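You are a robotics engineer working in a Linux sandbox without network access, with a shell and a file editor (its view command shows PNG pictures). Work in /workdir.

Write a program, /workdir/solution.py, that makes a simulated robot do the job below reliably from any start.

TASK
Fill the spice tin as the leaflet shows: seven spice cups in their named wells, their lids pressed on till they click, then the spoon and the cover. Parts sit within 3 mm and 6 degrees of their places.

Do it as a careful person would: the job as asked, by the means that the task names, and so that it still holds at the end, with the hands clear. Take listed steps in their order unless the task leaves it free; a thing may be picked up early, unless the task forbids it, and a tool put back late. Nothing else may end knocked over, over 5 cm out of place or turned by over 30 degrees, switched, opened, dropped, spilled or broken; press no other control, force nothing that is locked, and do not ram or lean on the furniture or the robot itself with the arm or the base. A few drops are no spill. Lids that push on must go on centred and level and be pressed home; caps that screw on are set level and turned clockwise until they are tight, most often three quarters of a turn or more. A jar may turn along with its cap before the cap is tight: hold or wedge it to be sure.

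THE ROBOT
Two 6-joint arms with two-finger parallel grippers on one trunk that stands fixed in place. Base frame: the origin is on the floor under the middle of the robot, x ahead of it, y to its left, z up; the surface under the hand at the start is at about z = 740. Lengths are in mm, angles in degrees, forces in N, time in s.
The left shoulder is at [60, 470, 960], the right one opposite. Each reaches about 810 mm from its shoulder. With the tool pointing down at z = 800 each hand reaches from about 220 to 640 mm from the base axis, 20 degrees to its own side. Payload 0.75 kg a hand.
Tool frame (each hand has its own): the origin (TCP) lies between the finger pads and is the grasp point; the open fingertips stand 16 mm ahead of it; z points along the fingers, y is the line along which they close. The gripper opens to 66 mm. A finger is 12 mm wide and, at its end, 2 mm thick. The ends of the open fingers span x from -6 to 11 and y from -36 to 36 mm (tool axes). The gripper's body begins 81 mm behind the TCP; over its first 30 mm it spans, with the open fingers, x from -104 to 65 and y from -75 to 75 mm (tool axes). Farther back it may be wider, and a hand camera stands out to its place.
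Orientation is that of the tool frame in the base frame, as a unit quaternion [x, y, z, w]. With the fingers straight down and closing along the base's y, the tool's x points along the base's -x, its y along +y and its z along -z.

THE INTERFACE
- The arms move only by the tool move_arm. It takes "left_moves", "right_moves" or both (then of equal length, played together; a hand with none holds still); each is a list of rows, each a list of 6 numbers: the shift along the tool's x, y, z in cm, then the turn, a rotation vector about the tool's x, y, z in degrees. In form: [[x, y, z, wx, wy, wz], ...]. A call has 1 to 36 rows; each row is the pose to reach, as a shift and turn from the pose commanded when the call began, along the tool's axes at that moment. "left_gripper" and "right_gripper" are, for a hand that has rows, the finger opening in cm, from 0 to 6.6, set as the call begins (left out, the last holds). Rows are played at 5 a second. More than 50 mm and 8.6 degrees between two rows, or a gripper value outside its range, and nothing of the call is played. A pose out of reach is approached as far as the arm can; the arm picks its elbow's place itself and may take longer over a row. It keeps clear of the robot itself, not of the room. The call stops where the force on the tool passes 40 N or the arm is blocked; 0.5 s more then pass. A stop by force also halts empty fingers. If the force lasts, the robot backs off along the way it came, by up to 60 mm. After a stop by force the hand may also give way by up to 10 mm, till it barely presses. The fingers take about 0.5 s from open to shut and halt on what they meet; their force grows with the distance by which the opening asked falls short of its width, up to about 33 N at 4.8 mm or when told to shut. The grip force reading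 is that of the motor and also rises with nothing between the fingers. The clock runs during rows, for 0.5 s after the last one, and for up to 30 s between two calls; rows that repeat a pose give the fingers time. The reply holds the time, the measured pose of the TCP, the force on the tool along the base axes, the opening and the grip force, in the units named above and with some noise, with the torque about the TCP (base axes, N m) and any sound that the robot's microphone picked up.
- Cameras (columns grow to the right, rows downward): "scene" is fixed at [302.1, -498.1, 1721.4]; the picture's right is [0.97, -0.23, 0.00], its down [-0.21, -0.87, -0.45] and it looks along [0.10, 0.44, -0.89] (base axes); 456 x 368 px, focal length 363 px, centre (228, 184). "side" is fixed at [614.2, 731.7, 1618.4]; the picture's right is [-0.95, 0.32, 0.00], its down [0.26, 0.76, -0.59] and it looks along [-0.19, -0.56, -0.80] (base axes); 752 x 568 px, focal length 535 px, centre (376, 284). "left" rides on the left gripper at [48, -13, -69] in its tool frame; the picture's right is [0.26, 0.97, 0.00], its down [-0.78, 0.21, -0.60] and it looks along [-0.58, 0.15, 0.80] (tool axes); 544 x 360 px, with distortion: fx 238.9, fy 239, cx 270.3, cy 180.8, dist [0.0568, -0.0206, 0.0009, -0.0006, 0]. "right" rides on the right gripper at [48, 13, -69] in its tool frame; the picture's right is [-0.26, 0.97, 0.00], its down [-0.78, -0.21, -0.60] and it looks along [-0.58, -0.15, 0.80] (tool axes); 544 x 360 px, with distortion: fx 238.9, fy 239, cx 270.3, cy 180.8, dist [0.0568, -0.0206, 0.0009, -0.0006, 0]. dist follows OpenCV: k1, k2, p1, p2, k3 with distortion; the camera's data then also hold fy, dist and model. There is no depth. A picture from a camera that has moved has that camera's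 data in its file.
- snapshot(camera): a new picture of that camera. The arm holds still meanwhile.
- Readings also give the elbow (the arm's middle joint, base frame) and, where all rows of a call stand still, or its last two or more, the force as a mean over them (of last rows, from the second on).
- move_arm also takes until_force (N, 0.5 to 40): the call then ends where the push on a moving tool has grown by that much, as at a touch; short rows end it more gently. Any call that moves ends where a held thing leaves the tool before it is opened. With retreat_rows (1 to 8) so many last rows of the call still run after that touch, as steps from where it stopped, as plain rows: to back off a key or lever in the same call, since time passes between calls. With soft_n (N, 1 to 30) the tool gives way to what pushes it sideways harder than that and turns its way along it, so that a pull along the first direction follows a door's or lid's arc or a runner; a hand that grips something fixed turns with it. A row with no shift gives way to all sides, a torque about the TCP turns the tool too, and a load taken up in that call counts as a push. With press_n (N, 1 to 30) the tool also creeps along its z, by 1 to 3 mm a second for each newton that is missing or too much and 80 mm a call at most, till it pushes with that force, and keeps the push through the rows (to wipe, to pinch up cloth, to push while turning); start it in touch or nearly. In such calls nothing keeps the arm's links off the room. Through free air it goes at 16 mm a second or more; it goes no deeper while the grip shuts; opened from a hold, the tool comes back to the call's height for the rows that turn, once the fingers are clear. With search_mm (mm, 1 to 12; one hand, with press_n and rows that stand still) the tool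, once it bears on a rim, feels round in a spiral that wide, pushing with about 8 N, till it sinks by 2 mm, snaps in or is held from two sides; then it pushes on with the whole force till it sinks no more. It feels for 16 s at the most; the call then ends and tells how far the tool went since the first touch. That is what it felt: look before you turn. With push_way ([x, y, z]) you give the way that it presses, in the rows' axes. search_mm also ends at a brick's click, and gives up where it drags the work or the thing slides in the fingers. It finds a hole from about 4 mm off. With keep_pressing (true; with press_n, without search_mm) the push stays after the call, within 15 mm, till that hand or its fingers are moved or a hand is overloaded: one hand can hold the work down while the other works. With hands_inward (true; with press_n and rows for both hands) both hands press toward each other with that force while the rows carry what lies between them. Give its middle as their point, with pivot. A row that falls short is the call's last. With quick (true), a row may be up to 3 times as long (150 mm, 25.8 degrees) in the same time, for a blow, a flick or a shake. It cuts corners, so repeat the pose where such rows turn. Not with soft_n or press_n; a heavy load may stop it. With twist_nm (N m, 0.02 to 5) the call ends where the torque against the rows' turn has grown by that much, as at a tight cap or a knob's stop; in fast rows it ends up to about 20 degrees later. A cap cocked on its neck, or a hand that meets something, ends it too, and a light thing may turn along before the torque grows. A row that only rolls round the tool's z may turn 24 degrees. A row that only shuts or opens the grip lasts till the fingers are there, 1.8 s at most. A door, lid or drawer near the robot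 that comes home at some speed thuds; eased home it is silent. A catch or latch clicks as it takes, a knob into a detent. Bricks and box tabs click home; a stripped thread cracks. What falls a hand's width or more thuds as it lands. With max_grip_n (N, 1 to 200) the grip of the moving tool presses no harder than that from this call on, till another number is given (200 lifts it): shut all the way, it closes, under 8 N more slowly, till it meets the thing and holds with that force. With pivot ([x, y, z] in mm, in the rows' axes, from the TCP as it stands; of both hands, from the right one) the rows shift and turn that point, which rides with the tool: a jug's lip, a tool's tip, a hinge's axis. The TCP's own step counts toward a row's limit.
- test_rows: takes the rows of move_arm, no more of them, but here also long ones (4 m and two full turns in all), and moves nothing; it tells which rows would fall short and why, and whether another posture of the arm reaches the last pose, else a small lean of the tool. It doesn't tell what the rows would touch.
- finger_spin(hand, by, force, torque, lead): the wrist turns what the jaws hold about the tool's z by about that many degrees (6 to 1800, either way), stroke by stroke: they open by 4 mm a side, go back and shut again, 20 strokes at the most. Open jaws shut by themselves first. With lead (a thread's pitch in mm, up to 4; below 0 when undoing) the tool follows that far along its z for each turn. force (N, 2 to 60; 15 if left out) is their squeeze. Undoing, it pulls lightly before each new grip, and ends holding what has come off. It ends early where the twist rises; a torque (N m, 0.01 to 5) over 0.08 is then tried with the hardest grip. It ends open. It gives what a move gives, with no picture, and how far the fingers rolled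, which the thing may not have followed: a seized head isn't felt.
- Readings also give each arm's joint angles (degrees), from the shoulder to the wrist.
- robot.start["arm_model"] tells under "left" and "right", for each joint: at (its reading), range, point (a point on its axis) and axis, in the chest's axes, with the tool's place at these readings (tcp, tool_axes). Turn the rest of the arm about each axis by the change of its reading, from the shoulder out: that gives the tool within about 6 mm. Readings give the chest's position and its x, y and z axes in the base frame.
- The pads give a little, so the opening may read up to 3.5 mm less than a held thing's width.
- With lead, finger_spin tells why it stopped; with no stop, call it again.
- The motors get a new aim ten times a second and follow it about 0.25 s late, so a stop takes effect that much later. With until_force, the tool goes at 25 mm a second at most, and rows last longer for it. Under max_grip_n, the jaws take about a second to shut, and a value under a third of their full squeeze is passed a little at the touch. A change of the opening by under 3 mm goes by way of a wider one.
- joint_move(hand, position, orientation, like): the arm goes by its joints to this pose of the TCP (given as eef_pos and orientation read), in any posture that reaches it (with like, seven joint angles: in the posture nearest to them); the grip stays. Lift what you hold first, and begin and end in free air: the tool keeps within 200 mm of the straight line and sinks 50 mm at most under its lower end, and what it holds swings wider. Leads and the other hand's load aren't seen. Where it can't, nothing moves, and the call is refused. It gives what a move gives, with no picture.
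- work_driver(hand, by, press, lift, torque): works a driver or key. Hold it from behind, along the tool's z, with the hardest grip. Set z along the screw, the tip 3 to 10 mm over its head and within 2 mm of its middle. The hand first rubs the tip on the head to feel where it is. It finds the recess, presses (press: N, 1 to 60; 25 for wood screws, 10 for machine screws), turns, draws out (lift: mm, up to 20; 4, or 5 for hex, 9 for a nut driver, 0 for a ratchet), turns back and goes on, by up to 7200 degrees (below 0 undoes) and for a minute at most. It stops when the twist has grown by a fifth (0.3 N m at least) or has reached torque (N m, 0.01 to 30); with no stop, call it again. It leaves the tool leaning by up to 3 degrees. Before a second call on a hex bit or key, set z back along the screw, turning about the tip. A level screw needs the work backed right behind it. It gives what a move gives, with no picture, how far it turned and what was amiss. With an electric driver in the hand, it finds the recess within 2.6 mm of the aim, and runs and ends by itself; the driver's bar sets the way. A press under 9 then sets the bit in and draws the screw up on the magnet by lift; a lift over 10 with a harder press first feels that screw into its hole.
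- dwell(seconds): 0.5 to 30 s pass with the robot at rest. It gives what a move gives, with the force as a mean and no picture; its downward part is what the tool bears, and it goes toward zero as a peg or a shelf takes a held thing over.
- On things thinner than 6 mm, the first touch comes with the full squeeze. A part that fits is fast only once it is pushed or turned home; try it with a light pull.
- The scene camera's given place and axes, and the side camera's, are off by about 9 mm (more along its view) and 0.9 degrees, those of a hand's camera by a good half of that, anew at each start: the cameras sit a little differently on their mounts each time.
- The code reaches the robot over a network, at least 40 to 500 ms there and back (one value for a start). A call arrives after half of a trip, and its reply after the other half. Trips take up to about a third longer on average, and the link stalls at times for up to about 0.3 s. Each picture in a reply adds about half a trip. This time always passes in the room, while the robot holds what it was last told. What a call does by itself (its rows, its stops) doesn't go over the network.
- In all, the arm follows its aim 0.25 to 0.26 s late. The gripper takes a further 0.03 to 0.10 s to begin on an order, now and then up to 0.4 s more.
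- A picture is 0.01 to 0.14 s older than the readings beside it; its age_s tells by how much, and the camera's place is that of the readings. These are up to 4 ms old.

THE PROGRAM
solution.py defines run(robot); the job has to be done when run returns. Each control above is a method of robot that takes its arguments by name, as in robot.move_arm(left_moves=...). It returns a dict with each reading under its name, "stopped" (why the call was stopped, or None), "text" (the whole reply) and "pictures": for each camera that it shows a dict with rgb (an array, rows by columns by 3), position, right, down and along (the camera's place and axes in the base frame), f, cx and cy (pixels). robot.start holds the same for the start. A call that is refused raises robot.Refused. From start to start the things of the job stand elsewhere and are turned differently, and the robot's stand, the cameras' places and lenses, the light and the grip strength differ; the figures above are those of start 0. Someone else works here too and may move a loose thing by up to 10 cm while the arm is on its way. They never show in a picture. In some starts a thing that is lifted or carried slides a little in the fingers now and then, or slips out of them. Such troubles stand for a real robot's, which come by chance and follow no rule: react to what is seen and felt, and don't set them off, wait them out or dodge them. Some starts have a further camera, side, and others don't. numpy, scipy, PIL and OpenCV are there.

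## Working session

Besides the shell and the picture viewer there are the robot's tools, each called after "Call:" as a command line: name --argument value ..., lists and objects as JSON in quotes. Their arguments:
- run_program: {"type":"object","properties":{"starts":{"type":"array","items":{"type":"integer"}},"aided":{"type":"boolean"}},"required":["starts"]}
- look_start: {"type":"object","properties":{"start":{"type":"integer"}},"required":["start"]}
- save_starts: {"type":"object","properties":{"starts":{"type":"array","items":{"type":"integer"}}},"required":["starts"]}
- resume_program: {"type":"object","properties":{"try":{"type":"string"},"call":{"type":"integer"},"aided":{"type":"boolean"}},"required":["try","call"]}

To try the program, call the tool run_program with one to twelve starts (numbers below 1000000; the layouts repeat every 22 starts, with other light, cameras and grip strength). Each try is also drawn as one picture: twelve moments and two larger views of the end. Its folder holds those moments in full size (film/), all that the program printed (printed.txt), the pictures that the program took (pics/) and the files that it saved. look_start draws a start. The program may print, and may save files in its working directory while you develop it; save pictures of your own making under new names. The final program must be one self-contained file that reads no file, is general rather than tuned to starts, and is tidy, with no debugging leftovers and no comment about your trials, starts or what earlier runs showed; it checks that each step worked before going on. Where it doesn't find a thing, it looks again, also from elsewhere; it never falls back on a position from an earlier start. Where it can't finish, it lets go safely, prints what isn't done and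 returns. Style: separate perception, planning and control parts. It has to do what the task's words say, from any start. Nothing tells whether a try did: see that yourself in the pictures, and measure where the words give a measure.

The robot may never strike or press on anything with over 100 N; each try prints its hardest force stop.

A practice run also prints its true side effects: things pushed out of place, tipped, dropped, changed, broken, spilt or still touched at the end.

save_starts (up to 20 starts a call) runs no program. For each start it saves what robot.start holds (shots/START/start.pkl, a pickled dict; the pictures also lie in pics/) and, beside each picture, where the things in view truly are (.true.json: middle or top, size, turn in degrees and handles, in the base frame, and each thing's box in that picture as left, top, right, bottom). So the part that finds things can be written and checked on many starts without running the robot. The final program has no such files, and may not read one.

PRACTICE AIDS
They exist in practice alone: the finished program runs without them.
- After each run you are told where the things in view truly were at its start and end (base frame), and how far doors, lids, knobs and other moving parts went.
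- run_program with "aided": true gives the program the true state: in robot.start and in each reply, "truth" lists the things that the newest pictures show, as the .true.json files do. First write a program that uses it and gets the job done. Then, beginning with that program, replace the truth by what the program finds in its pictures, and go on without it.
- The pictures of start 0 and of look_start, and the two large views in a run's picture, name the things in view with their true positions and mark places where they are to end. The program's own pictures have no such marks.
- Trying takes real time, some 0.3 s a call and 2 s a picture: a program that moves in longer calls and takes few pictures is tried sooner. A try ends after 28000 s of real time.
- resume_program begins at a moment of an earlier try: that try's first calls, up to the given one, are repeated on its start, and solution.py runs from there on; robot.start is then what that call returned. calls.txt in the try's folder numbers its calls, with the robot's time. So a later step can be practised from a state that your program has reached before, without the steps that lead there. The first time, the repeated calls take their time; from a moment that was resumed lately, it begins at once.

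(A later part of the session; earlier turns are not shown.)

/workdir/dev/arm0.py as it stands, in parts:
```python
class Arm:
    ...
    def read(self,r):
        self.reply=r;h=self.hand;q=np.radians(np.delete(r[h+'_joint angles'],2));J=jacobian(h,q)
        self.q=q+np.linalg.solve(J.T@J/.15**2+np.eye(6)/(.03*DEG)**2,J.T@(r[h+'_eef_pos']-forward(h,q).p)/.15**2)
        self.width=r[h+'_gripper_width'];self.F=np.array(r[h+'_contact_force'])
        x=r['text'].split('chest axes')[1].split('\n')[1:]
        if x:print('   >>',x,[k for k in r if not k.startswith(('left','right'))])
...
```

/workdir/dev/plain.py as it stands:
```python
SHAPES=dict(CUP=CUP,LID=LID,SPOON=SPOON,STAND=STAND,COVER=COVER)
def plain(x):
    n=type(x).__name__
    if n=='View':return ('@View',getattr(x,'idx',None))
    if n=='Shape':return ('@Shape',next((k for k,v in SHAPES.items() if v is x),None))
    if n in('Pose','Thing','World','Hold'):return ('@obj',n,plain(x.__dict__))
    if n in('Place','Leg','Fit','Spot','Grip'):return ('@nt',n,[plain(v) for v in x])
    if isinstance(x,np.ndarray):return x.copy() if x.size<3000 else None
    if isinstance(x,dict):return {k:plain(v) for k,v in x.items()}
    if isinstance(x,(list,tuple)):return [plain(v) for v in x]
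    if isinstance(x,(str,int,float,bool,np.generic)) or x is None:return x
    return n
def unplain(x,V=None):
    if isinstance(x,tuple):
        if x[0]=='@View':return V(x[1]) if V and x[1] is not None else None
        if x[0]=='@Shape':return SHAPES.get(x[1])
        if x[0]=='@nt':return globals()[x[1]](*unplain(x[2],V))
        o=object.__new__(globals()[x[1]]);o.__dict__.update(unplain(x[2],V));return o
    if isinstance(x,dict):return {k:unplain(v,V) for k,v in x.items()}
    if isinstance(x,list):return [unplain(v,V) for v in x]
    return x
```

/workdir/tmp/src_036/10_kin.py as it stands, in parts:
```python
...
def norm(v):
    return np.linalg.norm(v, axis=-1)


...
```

```bash
cd /workdir && cat src/20_view.py src/30_tin.py; sed -n 1,90p src/10_kin.py
```

```text
# ======================================================================================================================
# Perception: pictures from the hand cameras
# ======================================================================================================================

MOUNT = {"left": Pose([47.9, -12.55, -69.57], rot(np.radians([-31.133, -23.982, 72.428]))),
         "right": Pose([47.63, 12.25, -69.61], rot(np.radians([-25.67, -33.345, 100.792])))}
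FINGER_COLOUR, USUAL_LEVEL = (36, 34, 31), 112


class Calibration:
    """What an arm's readings leave out: an offset of each joint, and how the camera sits on its mount."""

    def __init__(self, hand, errors=np.zeros(12)):
        self.hand = hand
        self.set(errors)

    def set(self, errors):
        self.errors = np.array(errors)
        self.offset, self.mount = self.errors[:6], MOUNT[self.hand].nudged(self.errors[6:])

    def tool(self, q):
        return forward(self.hand, q + self.offset)

    def camera(self, q):
        return self.tool(q) @ self.mount


def sample(image, pixels):
    """The image's values at an array of pixel places; zero outside it."""
    rows = pixels.reshape(len(pixels), -1, 2).astype(np.float32)
    return cv2.remap(image, rows, None, cv2.INTER_LINEAR).reshape(pixels.shape[:-1] + image.shape[2:])


def least_pale(colours, percent):
    """The mean of that share of the colours which has the least white in it."""
    return colours[colours.min(1) <= np.percentile(colours.min(1), percent)].mean(0)


class View:
    """One picture of a hand camera. `free` marks the pixels that the fingers leave uncovered."""

    def __init__(self, picture, calibration, opening):
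        self.calibration, self.opening = calibration, opening
        self.image = picture["rgb"].astype(np.float32)
        self.focal = np.array([picture["f"], picture.get("fy", picture["f"])])
        self.centre = np.array([picture["cx"], picture["cy"]])
        self.distortion = picture.get("dist", np.zeros(5))
        axes = rot(rot_vector(np.column_stack([picture["right"], picture["down"], picture["along"]])))
        self.q = inverse(calibration.hand, Pose(picture["position"], axes) @ MOUNT[calibration.hand].inverse())
        self.refresh()
        fingers = least_pale(self.image[self.free == 0], 70) / FINGER_COLOUR
        self.exposure = fingers / fingers.mean() * np.median(self.image.min(-1)[self.free > 0]) / USUAL_LEVEL

    def exposed(self, colours):
        """How colours come out in this picture: with the cast that the fingers show, and bleached if it is bright."""
        return np.minimum(colours * self.exposure, 255)

    def refresh(self):
        """Takes up the calibration as it now stands."""
        self.tool, self.camera = self.calibration.tool(self.q), self.calibration.camera(self.q)
        self.free = np.zeros(self.image.shape[:2], np.float32)
        self.free[2:-2, 2:-2] = 1
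        for side, part in itertools.product((-1, 1), FINGER_PARTS):
            self.free = self.without(self.tool((part + [0, self.opening / 2, 0]) * [1, side, 1]))

    def foreseen_from(self, tool):
        """A stand-in for the view from another pose of the tool: the same lens and fingers."""
        view = copy.copy(self)
        view.q = inverse(self.calibration.hand, tool) - self.calibration.offset
        view.tool, view.camera = tool, tool @ self.calibration.mount
        return view

    def without(self, corners):
        """The free pixels, less those that a convex body with these corners covers."""
        hull = cv2.convexHull(np.clip(self.project(corners), -20000, 20000).round().astype(np.int32))
        return cv2.polylines(cv2.fillConvexPoly(self.free.copy(), hull, 0), [hull], True, 0, 5)

    def project(self, points):
        seen = (points - self.camera.p) @ self.camera.R
        depth = np.maximum(seen[..., 2], 2)
        x, y = seen[..., 0] / depth, seen[..., 1] / depth
        k1, k2, p1, p2, k3 = self.distortion
        r2 = np.minimum(x * x + y * y, 2.2)
        gain = 1 + r2 * (k1 + r2 * (k2 + r2 * k3)) + 2 * np.clip(p1 * y + p2 * x, -0.1, 0.1)
        return np.stack([x * gain + p2 * r2, y * gain + p1 * r2], axis=-1) * self.focal + self.centre


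def refreshed(views):
    for view in views:
        view.refresh()
    return views


# ======================================================================================================================
# Perception: the tin, and each arm's calibration by it
# ======================================================================================================================

def tin_edges(eye, filled):
    """The tin's edges that show from `eye` (in its frame), with cups in the wells named in `filled`."""
    parts = [circles(RIM_RINGS), circles(SOCKET_RINGS, SOCKET)]
    for name, well in WELLS.items():
        if name in filled:
            parts.append(circles(CUP.rings, well + UP * WELL_FLOOR)[::2])
        else:
            floor = circles(((LABEL_RADIUS, WELL_FLOOR), (WELL_RADIUS, WELL_FLOOR)), well)
            shows = norm((sight_line(floor[:, 0], eye, WELL_TOP) - well)[:, :2]) < WELL_RADIUS - 1
            parts += [floor[shows], circles(WELL_RINGS, well)]
    edges = np.vstack(parts)
    for name in filled:
        edges = edges[~hidden_by(edges[:, 0], eye, WELLS[name] + UP * WELL_FLOOR, CUP.radius + 1, CUP.height)]
    return edges


def best_placing(grid, marks, turns):
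    """The level pose on a plan grid at which the marks, each a point of the tin and a map, add up to the most."""
    cell, best = grid[1, 0, 0] - grid[0, 0, 0], (-np.inf, None)
    points = np.array([point for point, _ in marks]) / cell
    border = int(norm(points).max()) + 1
    size = len(grid) - 2 * border
    for turn in turns:
        corners = border + np.round(points @ rot_z(turn).T).astype(int)
        total = sum(scores[i:i + size, j:j + size] for (_, scores), (i, j, _) in zip(marks, corners))
        if total.max() > best[0]:
            i, j = np.unravel_index(total.argmax(), total.shape)
            best = total.max(), Pose(grid[i + border, j + border], rot_z(turn))
    return best


def fit_tin(view, guess, doubt, filled=(), **options):
    return fit_edges(view, tin_edges(guess.inverse()(view.camera.p), filled), guess, doubt, **options)


def home_in(view, guess, scales):
    """Fits the empty tin from a rough pose, seeking its edges at ever finer scales. May give None."""
    doubt = spread(30, 20, 5, 10)
    for scale in scales:
        guess = fit_tin(view, guess, doubt, scales=[scale] * 4).pose
    fit = fit_tin(view, guess, doubt)
    return fit if fit.support > 0.4 and fit.seen > 0.4 else None


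def find_tin(view, around, reach):
    """Seeks the empty tin by the pattern of its seven colours; the view need not be calibrated. May give None."""
    cell = 3.0
    grid = plan_grid(around, reach + 70, cell)
    shares = colour_shares(view.image, view.exposed([*LABEL_COLOURS.values(), WOOD_COLOUR]))
    marks = [(well, disc_mean(sample((share - 0.25) * view.free, view.project(grid + UP * 10)), 24 / cell))
             for well, share in zip(WELLS.values(), shares)]
    match, guess = best_placing(grid, marks, np.arange(0, 360, 5) * DEG)
    return home_in(view, guess, (5, 3, 2, 1.5)) if match > 0.5 else None


def track_tin(view, last, filled, free):
    """Fits the tin at its last pose, or else wherever near that its round edges show. May give None."""
    doubt = spread(4, 2, 0.5, 3)
    near = fit_tin(view, last, doubt, filled, free=free)
    if near.support > 0.65 and near.seen > 0.1:
        return near
    grid = plan_grid(last.p, 260, 1.5)
    cups = ring_map(view, grid + UP * WELL_FLOOR, CUP.rings, free)
    wells = ring_map(view, grid, (WELL_RINGS[0], (LABEL_RADIUS, WELL_FLOOR)), free)
    marks = [(well, cups if name in filled else wells) for name, well in WELLS.items()]
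    marks.append((np.zeros(3), 3 * ring_map(view, grid, RIM_RINGS, free)))
    _, guess = best_placing(grid, marks, bearing(last.R[:, 0]) + np.arange(-27, 28, 1.5) * DEG)
    far = fit_tin(view, guess, doubt, filled, free=free, scales=(2, 1.2, 0.8, 0.5, 0.4))
    return max((f for f in (near, far) if f.support > 0.45 and f.seen > 0.2), key=lambda f: f.support, default=None)


CALIBRATION_DOUBT = np.r_[np.array([0.001, 0.5, 0.5, 3, 3, 3]) * DEG, [5] * 3, [0.5 * DEG] * 3]
POSTURE_NOISE = spread(0.25, 0.25, 0.06, 0.06)


def whitener(fit):
    """The matrix that scales a miss of the fitted pose to units of its uncertainty."""
    return np.linalg.cholesky(np.linalg.inv(np.linalg.inv(fit.information) + np.diag(POSTURE_NOISE ** 2))).T


def fit_fingers(views):
    """Finds the tool by its fingers, which alone stay sharp in the mean of several views."""
    mean = copy.copy(views[-1])
    mean.image = np.mean([view.image for view in views], axis=0)
    mean.refresh()
    guesses = [mean.tool] + [mean.tool.shifted(mean.camera.R @ shift) for shift in ring(6) * 6]
    fits = [fit_edges(mean, finger_edges(mean.opening), guess, spread(3, 3, 0.7, 0.7), free=np.ones_like(mean.free),
                      scales=(5, 5, 2.5, 1, 0.5)) for guess in guesses]
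    return mean, max(fits, key=lambda fit: fit.support)


def calibrate(views, fits):
    """Finds the errors that make an arm's views show one level tin on the table, and the fingers in place.

    Starts from first fits of the tin, of which some may be None. Gives the tin's pose and how many of the views agree
    with it. The waist's offset can't be told and stays zero.
    """
    calibration, guess = views[0].calibration, levelled([fit for fit in fits if fit][-1].pose)
    doubt = np.r_[CALIBRATION_DOUBT, spread(100, 0.3, 0.01, 20)]

    def as_seen(pairs):
        return [(view.q, view.camera.inverse() @ fit.pose, whitener(fit)) for view, fit in pairs if fit]

    def misses(x, tins, tools):
        trial, tin = Calibration(calibration.hand, (x * doubt)[:12]), guess.nudged((x * doubt)[12:])
        return np.concatenate([weight @ tin.step_to(trial.camera(q) @ pose) for q, pose, weight in tins]
                              + [weight @ Pose().step_to(trial.mount @ pose) for _, pose, weight in tools] + [x])

    def solve(tins, tools):
        x = np.zeros(18)
        for loss in ("soft_l1", "cauchy"):
            x = least_squares(misses, x, loss=loss, f_scale=2.5, x_scale="jac", max_nfev=50, args=(tins, tools)).x
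        calibration.set((x * doubt)[:12])
        agreeing = norm(misses(x, tins, []).reshape(-1, 6)[:len(tins)]) < 8
        return guess.nudged((x * doubt)[12:]), agreeing.sum()

    rough, _ = solve(as_seen(zip(views, fits)), [])
    mean, fingers = fit_fingers(views)
    if fingers.support < 0.8:
        return rough, 0
    return solve(as_seen((view, home_in(view, rough, (2,))) for view in refreshed(views)), as_seen([(mean, fingers)]))


def match_waists(calibrations, tins):
    """Sets both waists' offsets so that the arms agree on the tin's pose, and gives that pose."""
    def turned(hand, angle):
        return Pose(shoulder(hand), rot_z(angle)) @ Pose(-shoulder(hand)) @ tins[hand]

    def misses(angles):
        step = turned("left", angles[0]).step_to(turned("right", angles[1]))
        return np.r_[step[:2] / 2, step[5] / (0.5 * DEG), angles / (1.5 * DEG)]

    result = least_squares(misses, np.zeros(2))
    angles = result.x if norm(result.fun) < 4.5 else np.zeros(2)      # otherwise the tin was moved in between
    for hand, angle in zip(HANDS, angles):
        calibrations[hand].set(calibrations[hand].errors + np.eye(12)[0] * -SIDE[hand] * angle)
    return turned("left", angles[0])

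# ======================================================================================================================
# Geometry and the arm's kinematics
# ======================================================================================================================

HANDS = ("left", "right")
SIDE = {"left": 1.0, "right": -1.0}
UP = np.array([0.0, 0.0, 1.0])
DEG = np.pi / 180
TABLE = 740.0

UPPER_ARM, UPPER_ARM_BEND, FOREARM, HAND_LENGTH = 305.84, 11.22 * DEG, 300.0, 199.75
JOINT_LOW = np.array([-120, -70, 24, -150, 18, -171]) * DEG
JOINT_HIGH = np.array([120, 69, 168, 150, 122, 171]) * DEG
STIFFNESS = np.array([43.0, 265.0, 227.0, 10.4, 37.0, 10.4]) * 1000      # N mm per radian


def rot_y(a):
    c, s = np.cos(a), np.sin(a)
    return np.array([[c, 0, s], [0, 1, 0], [-s, 0, c]])


def rot_z(a):
    c, s = np.cos(a), np.sin(a)
    return np.array([[c, -s, 0], [s, c, 0], [0, 0, 1]])


def rot(vector):
    return cv2.Rodrigues(np.asarray(vector, float))[0]


def rot_vector(matrix):
    return Rotation.from_matrix(matrix).as_rotvec()


def wrap(angle, period=2 * np.pi):
    return (angle + period / 2) % period - period / 2


def norm(v):
    return np.linalg.norm(v, axis=-1)


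def unit(v):
    return v / np.maximum(norm(v), 1e-9)[..., None]


def bearing(v):
    return np.arctan2(v[1], v[0])


def heading(angle):
    return np.array([np.cos(angle), np.sin(angle), 0.0])


def ring(count):
    """Level unit vectors, evenly spread round a circle."""
    a = (np.arange(count) + 0.3) * 2 * np.pi / count
    return np.column_stack([np.cos(a), np.sin(a), np.zeros(count)])


def at_height(point, height):
    return np.array([point[0], point[1], TABLE + height])


class Pose:
    """A place p with axes R. `a @ b` chains two poses, and `a(points)` carries points out of a's frame."""

    def __init__(self, p=(0, 0, 0), R=np.eye(3)):
        self.p, self.R = np.asarray(p, float), R

    def __matmul__(self, other):
        return Pose(self.p + self.R @ other.p, self.R @ other.R)

    def __call__(self, points):
        return np.asarray(points, float) @ self.R.T + self.p

    def inverse(self):
        return Pose(-self.R.T @ self.p, self.R.T)

    def shifted(self, by):
        return Pose(self.p + by, self.R)

    def nudged(self, x):
        """The pose after a shift x[:3] and a turn x[3:], both in its own axes."""
        return self @ Pose(x[:3], rot(x[3:]))

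    def step_to(self, other):
        """The nudge that leads to the other pose."""
        return np.r_[self.R.T @ (other.p - self.p), rot_vector(self.R.T @ other.R)]
```

```bash
cd /workdir; for d in runs/0[123]*_start*; do if [ -f $d/trace.txt ]; then awk -v d=$d '/BRING/{b=$0} /\*\*.*left the tool/{print d, "|", substr(b,1,50), "|", substr($0,1,70)}' $d/trace.txt; fi; done | cut -c1-170; grep -H "left the tool\|slipped" runs/025*/printed.txt runs/034*/printed.txt runs/036*/printed.txt runs/037*/printed.txt | cut -c1-110
```

```text
runs/018_start124 |  248  102  BRING chilli[416.6 219.4 740. ] |  313  131    ** None stopped in row 11 (right hand): the held thing le
runs/018_start124 |  385  164  BRING turmeric[463.4 494.6 740. ] |  410  175    ** None stopped in row 9 (left hand): the held thing left
runs/018_start129 |  179   99  BRING chilli[291.7 300.6 740. ] |  197  109    ** None stopped in row 10 (left hand): the held thing lef
runs/019_start147 |  543  216  BRING cardamom[431.3 504.2 740. ] |  559  226    ** None stopped in row 8 (left hand): the held thing left
runs/019_start147 |  604  258  BRING chilli[580.5 191.  740. ] |  617  268    ** None stopped in row 9 (left hand): the held thing left
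runs/019_start152 |  110   60  BRING garam masala[448.3 258.4 740. ] |  155   70    ** None stopped in row 10 (left hand): the held thing lef
runs/021_start19 |  169   81  BRING cardamom[417.7 341.8 740. ] |  185   91    ** None stopped in row 11 (left hand): the held thing lef
runs/021_start20 |  207  113  BRING chilli[303.6 104.1 740. ] |  229  125    ** None stopped in row 10 (right hand): the held thing le
runs/022_start9 |  561  281  BRING turmeric[520.6 643.5 740. ] |  581  291   ** None stopped in row 19 (left hand): the held thing left
runs/023_start19 |  840  418  BRING mace[505.5 183.2 740. ] | 1014  506    ** None stopped in row 9 (left hand): the held thing left
runs/024_start21 |  875  437  BRING coriander[260.4 228.2 740. ] | 1012  503    ** None stopped in row 13 (left hand): the held thing lef
runs/032_start1008 |  118   60  BRING garam masala[450.8 336.1 740. ] |  167   71    ** None stopped in row 11 (left hand): the held thing lef
runs/032_start1008 |  251  122  BRING chilli[406.8 153.4 740. ] |  310  153    ** None stopped in row 8 (right hand): the held thing lef
runs/033_start1087 |  859  449  BRING cover[ 623.1 -183.   740. ] | 1006  513    ** None stopped in row 9 (right hand): the held thing lef
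runs/033_start1103 |  238  113  BRING chilli[282.3 267.6 740. ] |  255  123    ** None stopped in row 11 (left hand): the held thing lef
runs/033_start1103 |  409  213  BRING mustard[318.9 397.4 740. ] |  426  223    ** None stopped in row 12 (left hand): the held thing lef
runs/033_start147 |  245  135  BRING turmeric[440.4 365.4 740. ] |  262  146    ** None stopped in row 17 (left hand): the held thing lef
runs/033_start159 |  384  216  BRING mustard[420.4 273.2 740. ] |  445  246    ** None stopped in row 11 (left hand): the held thing lef
runs/033_start159 |  918  538  BRING cover[ 602.8 -310.6  740. ] |  936  550    ** thud stopped in row 14 (right hand): the held thing le
runs/035_start1 |  360  171  BRING cardamom[813.8 549.2 740. ] |  498  232  ** None stopped in row 12 (left hand): the held thing left 
runs/035_start1 |  688  329  BRING mace[788.6 444.5 740. ] |  778  378  ** None stopped in row 11 (left hand): the held thing left 
runs/035_start15 |  300  166  BRING cardamom[806.5 338.4 740. ] |  312  174    ** None stopped in row 1 (left hand): the held thing left
runs/035_start15 |  721  419  BRING coriander[820. 470. 740.] |  810  480  ** None stopped in row 1 (left hand): the held thing left t
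runs/034_start186/printed.txt:Setback: the move stopped: stopped in row 9 (left hand): the held thing left the
runs/036_start188/printed.txt:Setback: the move stopped: stopped in row 12 (left hand): the held thing left th
runs/036_start189/printed.txt:Setback: the move stopped: stopped in row 8 (left hand): the held thing left the
runs/036_start191/printed.txt:Setback: the move stopped: stopped in row 8 (left hand): the held thing left the
runs/037_start196/printed.txt:Setback: the move stopped: stopped in row 18 (left hand): the held thing left th
runs/037_start197/printed.txt:Setback: the move stopped: stopped in row 11 (left hand): the held thing left th
runs/037_start197/printed.txt:Setback: the move stopped: stopped in row 9 (left hand): the held thing left the
runs/037_start197/printed.txt:Setback: the move stopped: stopped in row 14 (left hand): the held thing left th
runs/037_start200/printed.txt:Setback: the move stopped: stopped in row 16 (right hand): the held thing left t
```

```bash
cd /workdir && head -5 runs/037_start200/calls.txt | cut -c1-300; sed -n 540,556p runs/037_start200/calls.txt | cut -c1-300; cat dev/S.py dev/keys.py | cut -c1-250
```

```text
1 0.8 s joint_move
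2 6.4 s move_arm
3 7.4 s joint_move
4 14.9 s move_arm
5 15.1 s snapshot
540 951.5 s snapshot
541 955.1 s move_arm
542 955.3 s snapshot
543 958.4 s move_arm
544 958.6 s snapshot
545 961.6 s move_arm
546 961.9 s snapshot
547 965.7 s move_arm
548 965.9 s snapshot
549 969.6 s move_arm
550 969.8 s snapshot
551 973.4 s move_arm
552 973.6 s snapshot
553 977.4 s move_arm
554 977.6 s snapshot
555 982.5 s move_arm
556 982.7 s snapshot
import glob,pickle,time,sys
from common import save,grid,truth,start
for _f in sorted(glob.glob('/workdir/src/*.py')):exec(compile(open(_f).read(),_f,'exec'))
np.set_printoptions(precision=2,suppress=True,linewidth=200)
def draw(v,edges,s=2,box=None,free=None):
    im=v.image*(.6+.4*(v.free if free is None else free)[...,None]);im=cv2.resize(im,None,fx=s,fy=s,interpolation=2).clip(0,255).astype(np.uint8)
    if len(edges):
        for u in v.project(edges[:,0] if edges.ndim==3 else edges):
            x,y=np.round((u+.5)*s-.5).astype(int)
            if 0<=x<im.shape[1] and 0<=y<im.shape[0]:im[y,x]=(255,0,255) ; im[y:y+1+(s>2),x:x+1+(s>2)]=(255,0,255)
    if box is not None:
        c,h=box;u=v.project(c);im=cv2.getRectSubPix(im,(int(2*h*s),int(2*h*s)),(float(round(u[0]*s))+.5,float(round(u[1]*s))+.5))
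    return im
def data(pat='012_*'):
    for f in sorted(glob.glob('/workdir/runs/%s/log.pkl'%pat),key=lambda f:int(f.split('start')[1].split('/')[0])):
        L,T,E,tin=pickle.load(open(f,'rb'));C={h:Calibration(h,E[h]) for h in HANDS};V=[]
        for l in L:v=View(l['pic'],C[l['hand']],l['opening']);v.tag=l['tag'];v.truth=l['truth'];v.hand=l['hand'];V.append(v)
        yield int(f.split('start')[1].split('/')[0]),V,T,Pose(*tin)
exec(open('/workdir/dev/plain.py').read())
class Log:
    def __init__(s,name):
        s.name=name;d=pickle.load(open('/workdir/runs/%s/ev.pkl'%name,'rb'));s.ev,s.pics=d['ev'],d['pics'];s.C={h:Calibration(h,d['errors'][h]) for h in HANDS}
    def view(s,i):
        l=s.pics[i];p=dict(l['pic']);p['rgb']=cv2.imdecode(np.frombuffer(p['rgb'],np.uint8),1);v=View(p,s.C[l['hand']],l['opening']);v.truth=l['truth'];v.idx=i;v.hand=l['hand'];return v
    def events(s,name):
        for e in s.ev:
            if e['name']==name:yield unplain(e,s.view)
def logs(pat):
    for f in sorted(glob.glob('/workdir/runs/%s/ev.pkl'%pat)):yield Log(f.split('/')[-2])
KEYS={0: [318.1, 156.0, 1063.2], 1: [262.3, 123.1, 1080.4], 2: [327.3, 134.8, 1022.8], 3: [368.3, 196.7, 1006.4], 4: [359.8, 211.5, 991.6], 5: [277.5, 81.1, 1077.0], 6: [457.6, 358.9, 984.2], 7: [336.2, 107.9, 1002.9], 8: [319.8, 152.7, 1063.7], 9: [
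```

```bash
cd /workdir/dev && cat > t66.py <<'E'
from P import *
import re
for f in sorted(glob.glob('/workdir/runs/0[123]*_start*/trace.txt')):
    T=open(f).read().split('\n')
    for i,l in enumerate(T):
        if '**' in l and 'left the tool' in l:
            b=next(x for x in T[i::-1] if 'set_fingers 0' in x);a=next((x for x in T[i:] if 'set_fingers' in x),None)
            tin=next((x for x in T[i::-1] if 'track_tin' in x and 'fit(' in x or 'find_tin' in x and 'fit(' in x),None)
            g=lambda s:np.array(re.search(r'\[([^\]]*)\]',s.split('->')[1]).group(1).split(),float)
            p,q,t=g(b),g(a),g(tin)
            nx=next((x for x in T[i:] if 'CLOSE_IN' in x),'')
            m=re.search(r'\[([^\]]*)\]',nx);n=np.array(m.group(1).split(),float) if m else p*np.nan
            print(f.split('/')[-2],re.search(r'row \d+',l).group(0),'lift %.0f side %.0f'%(q[2]-p[2],norm((q-p)[:2])),'pick-tin %.0f'%norm((p-t)[:2]),'landed from pick %.0f, from tin %.0f'%(norm((n-p)[:2]),norm((n-t)[:2])),nx.split()[3][:8] if nx else '')
E
python t66.py
```

```text
018_start124 row 11 lift 66 side 50 pick-tin 211 landed from pick 29, from tin 190 chilli[3
018_start124 row 9 lift 63 side 16 pick-tin 500 landed from pick 10, from tin 490 turmeric
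018_start129 row 10 lift 62 side 21 pick-tin 358 landed from pick 14, from tin 348 chilli[2
019_start147 row 8 lift 61 side 9 pick-tin 524 landed from pick 9, from tin 516 cardamom
019_start147 row 9 lift 66 side 10 pick-tin 216 landed from pick 16, from tin 205 chilli[5
019_start152 row 10 lift 63 side 19 pick-tin 268 landed from pick 13, from tin 268 garam
021_start19 row 11 lift 63 side 52 pick-tin 360 landed from pick nan, from tin nan 
021_start20 row 10 lift 68 side 32 pick-tin 210 landed from pick 43, from tin 190 chilli[3
022_start9 row 19 lift 110 side 14 pick-tin 516 landed from pick 92, from tin 606 turmeric
023_start19 row 9 lift 61 side 6 pick-tin 240 landed from pick 8, from tin 237 mace[553
024_start21 row 13 lift 60 side 59 pick-tin 282 landed from pick 69, from tin 245 coriande
032_start1008 row 11 lift 63 side 35 pick-tin 314 landed from pick 37, from tin 319 garam
032_start1008 row 8 lift 64 side 2 pick-tin 192 landed from pick 12, from tin 202 chilli[3
033_start1087 row 9 lift 102 side 8 pick-tin 330 landed from pick 10, from tin 324 cover[
033_start1103 row 11 lift 62 side 43 pick-tin 256 landed from pick 33, from tin 285 chilli[2
033_start1103 row 12 lift 61 side 63 pick-tin 361 landed from pick 75, from tin 328 mustard[
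033_start147 row 17 lift 63 side 150 pick-tin 386 landed from pick 85, from tin 304 turmeric
033_start159 row 11 lift 64 side 46 pick-tin 270 landed from pick 49, from tin 227 mustard[
033_start159 row 14 lift 101 side 70 pick-tin 316 landed from pick 13, from tin 323 cover[
035_start1 row 12 lift 8 side 42 pick-tin 505 landed from pick 28, from tin 521 chilli[7
035_start1 row 11 lift 9 side 33 pick-tin 447 landed from pick 26, from tin 455 coriandeTraceback (most recent call last):
  File "/workdir/dev/t66.py", line 10, in <module>
    p,q,t=g(b),g(a),g(tin)
               ~^^^
  File "/workdir/dev/t66.py", line 9, in <lambda>
    g=lambda s:np.array(re.search(r'\[([^\]]*)\]',s.split('->')[1]).group(1).split(),float)
                                                  ~~~~~~~~~~~~~^^^
IndexError: list index out of range
```

```bash
cd /workdir/dev && cat rz.py | head -30; echo ----; cat f3.py; echo ---; cat ed.py; echo ---; cat t65.py; cat common.py | head -30; sed -n 90,153p ../src/10_kin.py
```

```text
from fit0 import *
def grads(p,s=.6):
    im=cv2.GaussianBlur(p['rgb'].astype(np.float32),(0,0),s)
    return np.dstack([cv2.Sobel(im,-1,1,0),cv2.Sobel(im,-1,0,1)])/8
def rzmap(O,axes,rs,zs,n=36):
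    th=np.arange(n)*2*np.pi/n+.01;U=np.column_stack([np.cos(th),np.sin(th),0*th]);A=np.zeros((len(zs),len(rs)));Wt=A+1e-9
    for o in O:
        pp=withpose(o['pic'],o['c'],o['R']);G=grads(pp);Gx=G[...,:3].copy();Gy=G[...,3:].copy()
        for a in axes:
            P=np.array(a,float)+rs[None,:,None,None]*U+zs[:,None,None,None]*np.array([0,0,1.]);uv=proj(pp,P)
            t=np.roll(uv,1,2)-np.roll(uv,-1,2);t/=np.linalg.norm(t,axis=-1,keepdims=True)
            g=np.linalg.norm(-samp(Gx,uv)*t[...,1:]+samp(Gy,uv)*t[...,:1],axis=-1);m=1-samp(o['mask'],uv)
            A+=(np.sqrt(g)*m).sum(-1);Wt+=m.sum(-1)
    return A/Wt
def show(A,rs,zs,k=5):
    from scipy.ndimage import maximum_filter
    pk=np.argwhere((A==maximum_filter(A,5)));pk=sorted(pk,key=lambda p:-A[tuple(p)])[:7]
    print([(round(float(rs[j]),2),round(float(zs[i]),2),round(float(A[i,j]),2)) for i,j in pk])
    im=cv2.applyColorMap(((A-A.min())/np.ptp(A)*255).astype(np.uint8)[::-1],cv2.COLORMAP_TURBO)[...,::-1];im=cv2.resize(im,None,fx=k,fy=k,interpolation=0)
    for j,r in enumerate(rs):
        if abs(r/2-round(r/2))<.01:cv2.putText(im,'%d'%round(r),(j*k,12),0,.4,(255,255,255));im[15:22,j*k+k//2]=255
    for j,r in enumerate(zs[::-1]):
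        if abs(r/2-round(r/2))<.01:cv2.putText(im,'%d-'%round(r),(0,j*k+6),0,.4,(255,255,255))
    return im
----
# tips every cup over on its first carry, then skips on if it cannot be recovered; ends after the cups
TIPPED=set();FORCED=set();RNG=np.random.default_rng()
watch(globals(),'spot_fallen_cup');watch(Job,'stand_up',True)
_r=Planner.righting
def righting(s,c):
    global cheapest
    old=cheapest;k=0
    if c.name not in FORCED and k:
        FORCED.add(c.name);cheapest=lambda T:old([t for t in T if t.cost>50 and (abs(t.start.R[:,1]@heading(c.facing))>.5)==(k==1)]);say('forced','axial' if k==1 else 'reloc')
    t=_r(s,c);cheapest=old
    if t.cost==np.inf:t=_r(s,c)
    if t.cost<np.inf:say('turn c%.0f'%t.cost,t.hand,'mouth %.0f'%(c.facing/DEG),t.end.p,inverse(t.hand,t.start)/DEG,inverse(t.hand,t.end)/DEG)
    return t
Planner.righting=righting
_put=Job.put
def put(j):
    h=j.hold;t=h.thing;a=j.arm
    if t.name not in TIPPED:
        TIPPED.add(t.name);P=Planner(j.world);S=sorted(P.free_spots(t),key=lambda p:norm(p-t.foot))[:12]
        O=[(p,hd*DEG,h.leg.lean-60*DEG) for p in S for hd in range(0,360,20)];O=[o for o in O if P.stance_cost(a.hand,FALLEN_CUP,*o,66)<9]
        if O:
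            o=O[RNG.integers(len(O))];e=grip_pose(FALLEN_CUP,*o).shifted(UP*35);e2=e.nudged(np.array([0,0,0,RNG.choice([-.15,.15]),0,0]));e=e2 if reachable(a.hand,e2) and reachable(a.hand,aloft(e2)) else e;say('## TIP',o[0],'mouth',o[1]/DEG)
            a.travel(e.shifted(UP*15));a.lower(e);j.let_go(FALLEN_CUP.grip);a.set_fingers(0,20);a.in_step=False;raise Setback('tipped')
    return _put(j)
Job.put=put
_bring=Job.bring
def bring(j,t,p):
    if t.shape is not CUP:j.world.undone=lambda:[];raise Impasse('test over')
    try:_bring(j,t,p)
    except Impasse as x:print(x);j.world.filled=type('L',(list,),dict(append=lambda s,n,bad=t.name:n==bad or list.append(s,n)))(j.world.filled)
Job.bring=bring
---
def ed(f,*pairs):
    import glob
    p=glob.glob('/workdir/src/'+f+'*')[0];s=open(p).read()
    for a,b in zip(pairs[::2],pairs[1::2]):
        if isinstance(a,tuple):
            i=s.index(a[0]);j=s.index(a[1],i+len(a[0])) if a[1] else len(s);s=s[:i]+b+s[j:]
        else:
            assert s.count(a)==1,(s.count(a),a);s=s.replace(a,b)
    open(p,'w').write(s)
---
from P import *
ims=[]
for d in sorted(glob.glob('/workdir/runs/%s_start*'%sys.argv[1])):
    f=sorted(glob.glob(d+'/pics/*.png'))[-1];im=pic(f)['rgb'].copy();cv2.putText(im,d[-3:],(5,25),0,.9,(255,0,255),2);ims.append(im)
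while len(ims)%3:ims.append(0*ims[0])
Image.fromarray(np.vstack([np.hstack(ims[i:i+3]) for i in range(0,len(ims),3)])).save('/workdir/tmp/last%s.png'%sys.argv[1])
import pickle,json,glob,os,numpy as np,cv2
from PIL import Image
def start(n): return pickle.load(open(f'/workdir/shots/{n}/start.pkl','rb'))
def truth(n):
    out=[]
    for f in glob.glob(f'/workdir/shots/{n}/pics/*.true.json'):
        for t in json.load(open(f))['things']:
            if not any(t['name']==o['name'] and t.get('centre')==o.get('centre') for o in out): out.append(t)
    return out
def save(name,im,s=1):
    im=np.clip(im,0,255).astype(np.uint8)
    if s!=1: im=cv2.resize(im,None,fx=s,fy=s,interpolation=cv2.INTER_CUBIC if s>1 else cv2.INTER_AREA)
    Image.fromarray(im).save('/workdir/tmp/'+name+'.png')
def grid(ims,c):
    h=max(i.shape[0] for i in ims);w=max(i.shape[1] for i in ims)
    r=(len(ims)+c-1)//c
    o=np.zeros((r*h,c*w,3),np.uint8)
    for k,i in enumerate(ims):
        if i.ndim==2: i=np.dstack([i]*3)
        o[k//c*h:k//c*h+i.shape[0],k%c*w:k%c*w+i.shape[1]]=np.clip(i,0,255)
    return o
def proj(p,P):
    P=np.asarray(P,float)-p['position']
    x=P@p['right'];y=P@p['down'];z=P@p['along']
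    x=x/z;y=y/z
    if 'dist' in p:
        k1,k2,p1,p2,k3=p['dist'];r=x*x+y*y;g=1+k1*r+k2*r*r+k3*r**3
        x,y=x*g+2*p1*x*y+p2*(r+2*x*x),y*g+p1*(r+2*y*y)+2*p2*x*y
    return np.stack([p['f']*x+p['cx'],p.get('fy',p['f'])*y+p['cy']],-1)
def top(p,c,half,z,res=1.):
        return np.r_[self.R.T @ (other.p - self.p), rot_vector(self.R.T @ other.R)]


def levelled(pose):
    return Pose(at_height(pose.p, 0), rot_z(bearing(pose.R[:, 0])))


def tilt_of(pose):
    return np.arccos(min(pose.R[2, 2], 1))


def shoulder(hand):
    return np.array([60.0, 470.0 * SIDE[hand], 960.0])


def tool_axes(head, lean):
    """The fingers close along a level line and lean by `lean` toward the bearing `head`, the camera's side."""
    along = np.sin(lean) * heading(head) - np.cos(lean) * UP
    back = np.cos(lean) * heading(head) + np.sin(lean) * UP
    return np.column_stack([back, np.cross(along, back), along])


def forward(hand, q):
    sign = -SIDE[hand]
    waist = rot_z(sign * q[0])
    forearm = waist @ rot_y(q[1] + q[2])
    tool = forearm @ rot_z(sign * q[3]) @ rot_y(q[4]) @ rot_z(sign * q[5])
    elbow = shoulder(hand) + waist @ rot_y(q[1] + UPPER_ARM_BEND)[:, 2] * UPPER_ARM
    return Pose(elbow + forearm[:, 2] * FOREARM + tool[:, 2] * HAND_LENGTH, tool)


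def inverse(hand, pose):
    """The elbow-up joint angles for a tool pose. Beyond the reach the elbow comes out straight, below its limit."""
    sign = -SIDE[hand]
    wrist = pose.p - pose.R[:, 2] * HAND_LENGTH - shoulder(hand)
    cos_bend = np.clip((wrist @ wrist - UPPER_ARM ** 2 - FOREARM ** 2) / (2 * UPPER_ARM * FOREARM), -1, 1)
    bend = np.arccos(cos_bend)
    lift = np.arctan2(norm(wrist[:2]), wrist[2]) - np.arctan2(FOREARM * np.sin(bend), UPPER_ARM + FOREARM * cos_bend)
    m = (rot_z(bearing(wrist)) @ rot_y(lift + bend)).T @ pose.R
    return np.array([sign * bearing(wrist), lift - UPPER_ARM_BEND, bend + UPPER_ARM_BEND,
                     sign * np.arctan2(m[1, 2], m[0, 2]), np.arccos(np.clip(m[2, 2], -1, 1)),
                     sign * np.arctan2(m[2, 1], -m[2, 0])])


def in_range(q):
    return bool(np.all(q > JOINT_LOW) and np.all(q < JOINT_HIGH))


def jacobian(hand, q, point=(0, 0, 0)):
    """How a point that rides with the tool moves with each joint."""
    return slopes(lambda angles: forward(hand, angles)(point), q)


def eased(steps):
    """Shares of a way, up to 1, that start and end gently and lie about 1 / steps apart at the most."""
    count = int(steps) + 1
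    speed = np.minimum(np.minimum(np.arange(1, count + 3), np.arange(count + 2, 0, -1)), 3) if count > 1 else [1]
    return np.cumsum(speed) / np.sum(speed)


def slopes(function, x):
    """The Jacobian of a function, by small differences."""
    here = function(x)
    return np.column_stack([(function(x + e * 1e-5) - here) / 1e-5 for e in np.eye(len(x))])
```

```bash
cd /workdir && cat src/50_paths.py; grep -A42 "BRING cover" runs/033_start159/trace.txt | cut -c1-190
```

```text
# ======================================================================================================================
# Planning: paths, and places to look from
# ======================================================================================================================

CRUISE = 112.0      # an empty hand clears everything on the table at this height


def swung(hand, point, swing, lean):
    """The tool at a point, its lean swung inward from the arm's own bearing."""
    return Pose(point, tool_axes(bearing(point - shoulder(hand)) - SIDE[hand] * swing, lean))


def rest_pose(hand):
    return swung(hand, np.array([330, SIDE[hand] * 500, 1040.0]), 60 * DEG, 10 * DEG)


def reachable(hand, pose):
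    return in_range(inverse(hand, pose))


def aloft(pose):
    return pose.shifted(UP * max(0, TABLE + CRUISE - pose(hand_points(66))[:, 2].min()))


def straight_path(hand, start, goal, step=25):
    turn = start.step_to(goal)[3:]
    return [inverse(hand, Pose(start.p + (goal.p - start.p) * s, start.R @ rot(turn * s)))
            for s in eased(max(norm(goal.p - start.p) / step, norm(turn) / (5 * DEG)))]


def travel_path(hand, start, goal):
    """Takes an empty hand up, across by its joints, and down."""
    up, over = aloft(start), aloft(goal)
    a, b = inverse(hand, up), inverse(hand, over)
    shares = eased(max(norm(over.p - up.p) / 38, abs(b - a).max() / (7 * DEG)))
    return (straight_path(hand, start, up) + [inverse(hand, aloft(forward(hand, a + (b - a) * s))) for s in shares]
            + straight_path(hand, over, goal))


def lookouts(view, centre, sideways, heights):
    """The views that this camera would have from safe poses on the robot's side of a point."""
    hand, views = view.calibration.hand, []
    for dx, dy, height, swing, lean in itertools.product(range(-280, 80, 50), sideways, heights,
                                                         (15, 45, 80, 120), (0, 15, 30, 45, 58)):
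        pose = swung(hand, at_height(centre + [dx, SIDE[hand] * dy, 0], height), swing * DEG, lean * DEG)
        body = pose(HAND_BODY)
        if body[:, 0].min() > 170 and body[:, 2].min() > TABLE + CRUISE + 15 and reachable(hand, pose):
            views.append(view.foreseen_from(pose))
    return views


def shortest_round(start, views):
    """The views' tool poses, each the nearest to the one before."""
    poses, left = [start], [view.tool for view in views]
    while left:
        poses.append(left.pop(np.argmin([norm(poses[-1].step_to(p) * np.repeat([1, 300], 3)) for p in left])))
    return poses[1:]


def survey_poses(view, centre, points, earlier, count, height):
    """Poses that between them show the most of those points that the earlier views have shown least."""
    free = cv2.erode(view.free, np.ones((41, 41)))
    views = lookouts(view, centre, range(-60, 560, 75), [height])
    shown = np.array([plain_sight(v, points, free) for v in views])
    worth, chosen = 0.2 ** sum((plain_sight(v, points, free) for v in earlier), np.zeros(len(points))), []
    for _ in range(count):
        best = np.argmax(shown @ worth)
        worth = np.where(shown[best], 0.2 * worth, worth)
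        shown[best] = False
        chosen.append(views[best])
    return shortest_round(view.tool, chosen)


def overhead_pose(mounts, point):
    """A hand, and a pose for it, that have its camera straight over a point."""
    for lean, swing, hand in itertools.product((24, 14, 33, 43, 6, 52), (20, 45, 70, 100, 130), mounts):
        axes = swung(hand, point, swing * DEG, lean * DEG).R
        pose = aloft(Pose(point - axes @ mounts[hand].p, axes))
        if reachable(hand, pose):
            return hand, pose
    return None, None


def vantage_path(view, free, centre):
    """Takes the tool up and back, without tilting it, to where the most of the tin shows in the free pixels."""
    hand, start = view.calibration.hand, view.tool
    marks, homeward = at_height(centre, 35) + np.vstack([ring(24) * 108, ring(12) * 55]), shoulder(hand) - start.p
    poses = [start.shifted(UP * rise - heading(bearing(start.R[:, 0])) * back + heading(bearing(homeward)) * home)
             for rise, back, home in itertools.product((60, 110), range(0, 161, 40), (0, 50))]
    goal = max((pose for pose in poses if reachable(hand, pose)), default=start, key=lambda pose: (
        plain_sight(view.foreseen_from(pose), marks, free).mean() - norm(pose.p - start.p) / 800))
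    corner = start.shifted((goal.p - start.p) * [0.15, 0.15, 1])
    return straight_path(hand, start, corner) + straight_path(hand, corner, goal)


def calibration_poses(view, centre, count):
    """Poses that show the tin, and between them tell the most about the arm's errors."""
    hand, marks, options = view.calibration.hand, at_height(centre, 15) + np.vstack([ring(12) * 100, ring(6) * 55]), []
    for v in lookouts(view, centre, range(-100, 260, 50), (150, 210, 280)):
        ray = v.camera.p - at_height(centre, 15)
        if sample(v.free, v.project(marks)).mean() > 0.8 and norm(ray[:2]) < 0.9 * ray[2]:
            seen = v.camera.inverse() @ Pose(centre)
            J = slopes(lambda x: Pose(centre).step_to(Calibration(hand, x).camera(v.q) @ seen), view.calibration.errors)
            J = J * CALIBRATION_DOUBT / (POSTURE_NOISE[:, None] * max(1, norm(ray) / 220) ** 2)
            options.append((v, J.T @ J))
    known, chosen = np.eye(12), []
    for _ in range(min(count, len(options))):
        v, gain = options.pop(np.argmin([np.trace(np.linalg.inv(known + gain)) for _, gain in options]))
        known += gain
        chosen.append(v)
    return shortest_round(view.tool, chosen)
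 918  538  BRING cover[ 602.8 -310.6  740. ]
 918  538   CLOSE_IN cover[ 602.8 -310.6  740. ] leg(right c2 l22 h52>77 tin)
 922  540    look v121 right [ 598.2 -316.   914.5] w 66.0 tin cover [604.0, -308.0, 787.0] tilt 0
 922  540    fit_part v121 ? [ 602.8 -310.6  740. ] 40 -> fit([ 603.6 -310.2  741.3] t0.0 s0.97/0.59)
 922  540   = True
 922  540   GRASP cover[ 603.6 -310.2  740. ] leg(right c2 l22 h52>77 tin)
 924  542    look v122 right [ 598.4 -314.1  867.2] w 49.9 tin cover [604.0, -308.0, 787.0] tilt 0
 924  542    fit_part v122 ? [ 603.6 -310.2  740. ] 40 -> fit([ 603.6 -310.5  741.2] t0.0 s0.90/0.46)
 926  544    settle [ 600.  -315.1  855. ] 1.50 -> None [ 600.  -314.7  856.3] F [-10.3  -2.6   0. ] w 49.9
 930  547    lower [ 600.  -315.1  830. ] -> -0.30 [ 600.1 -316.   829.7] F [0.7 0.8 3.3] w 49.9
 933  549    set_fingers 0 200 -> None [ 599.1 -315.7  829.4] F [0.1 0.2 0.8] w 25.3
 933  549   = [-26.7   0.3  85.6]
 933  549   PUT 
 936  550    ** thud stopped in row 14 (right hand): the held thing left the tool; the commanded pose is now the measured one
 936  550    !! put Setback('the move stopped: stopped in row 14 (right hand): the held thing left the tool; the commanded pose is now the measured one')
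 936  550   RECOVER 
 938  552    set_fingers 10.00 -> None [ 586.2 -247.4  930.4] F [ 1.4  2.1 -2.7] w 9.9
 940  554    FIND_AGAIN cover[ 585.9 -246.4  740. ]
 943  556     look v123 right [ 542.1 -268.8  930.4] w 66.0 tin cover [613.0, -314.0, 787.0] tilt 0
 948  558     look v124 right [ 541.  -192.6  931. ] w 66.0 cup lid [505.0, -83.0, 793.0] tilt 0
 951  560     look v125 right [ 541.5 -269.8  930.7] w 66.0 tin cover [613.0, -314.0, 787.0] tilt 0
 951  560   CLOSE_IN cover[ 612.4 -317.2  740. ] leg(right c2 l22 h51>77 tin)
 957  562    look v126 right [ 609.6 -323.8  915.5] w 66.0 tin cover [613.0, -314.0, 787.0] tilt 0
 957  562    fit_part v126 ? [ 612.4 -317.2  740. ] 40 -> fit([ 612.7 -315.7  741.5] t0.0 s0.94/0.59)
 957  562   = True
 957  562   GRASP cover[ 612.7 -315.7  740. ] leg(right c2 l22 h51>77 tin)
 959  564    look v127 right [ 609.9 -321.6  868.3] w 49.9 tin cover [613.0, -314.0, 787.0] tilt 0
 959  564    fit_part v127 ? [ 612.7 -315.7  740. ] 40 -> fit([ 612.8 -316.2  741. ] t0.0 s0.90/0.46)
 961  565    settle [ 609.2 -320.7  855. ] 1.50 -> None [ 609.6 -321.7  855.6] F [2.4 0.4 3.2] w 49.9
 965  568    lower [ 609.2 -320.7  830. ] -> 1.03 [ 609.9 -321.7  831. ] F [2.4 0.5 2.2] w 49.9
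 967  570    set_fingers 0 200 -> None [ 610.  -321.5  831.6] F [ 5.1  0.3 -0.1] w 25.3
 967  570   = [-28.9   0.3  87.1]
 967  570   PUT 
 973  572    look v128 right [468.2 -33.1 919.5] w 25.5 tin cover [468.0, -27.0, 873.0] tilt 1
 973  572    fit_part v128 COVER [470.7 -28.  827.9] 6 -> fit([469.4 -26.8 825.4] t0.8 s0.97/0.27)
 973  572    fit_held v128 COVER [-28.9   0.3  87.1] -> [-29.1  -0.4  89.7]
 973  572    track_tin v128 [470.7 -27.  740. ] -> fit([470.8 -26.8 739.8] t0.4 s0.75/0.55)
 976  575    settle [469.6 -33.  866.9] 1 [-29.1  -0.4  89.7] -> None [470.  -32.7 866.5] F [ 5.7  4.8 -1.6] w 25.3
 980  577    lower [469.6 -33.  846.9] -> 1.76 [469.8 -32.4 848.7] F [-0.5 -0.6  1.1] w 25.3
 982  579    set_fingers 42 -> None [469.7 -32.4 848.4] F [ 3.   4.3 -0.3] w 42.5
 985  581    set_fingers 66 -> None [469.  -33.4 900.1] F [ 3.1  3.5 -2.6] w 66.0
 985  581   CHECK cover[471.1 -25.5 754. ]
 985  582    look v129 right [469.  -33.4 900.1] w 66.0 tin cover [469.0, -26.0, 801.0] tilt 0
```

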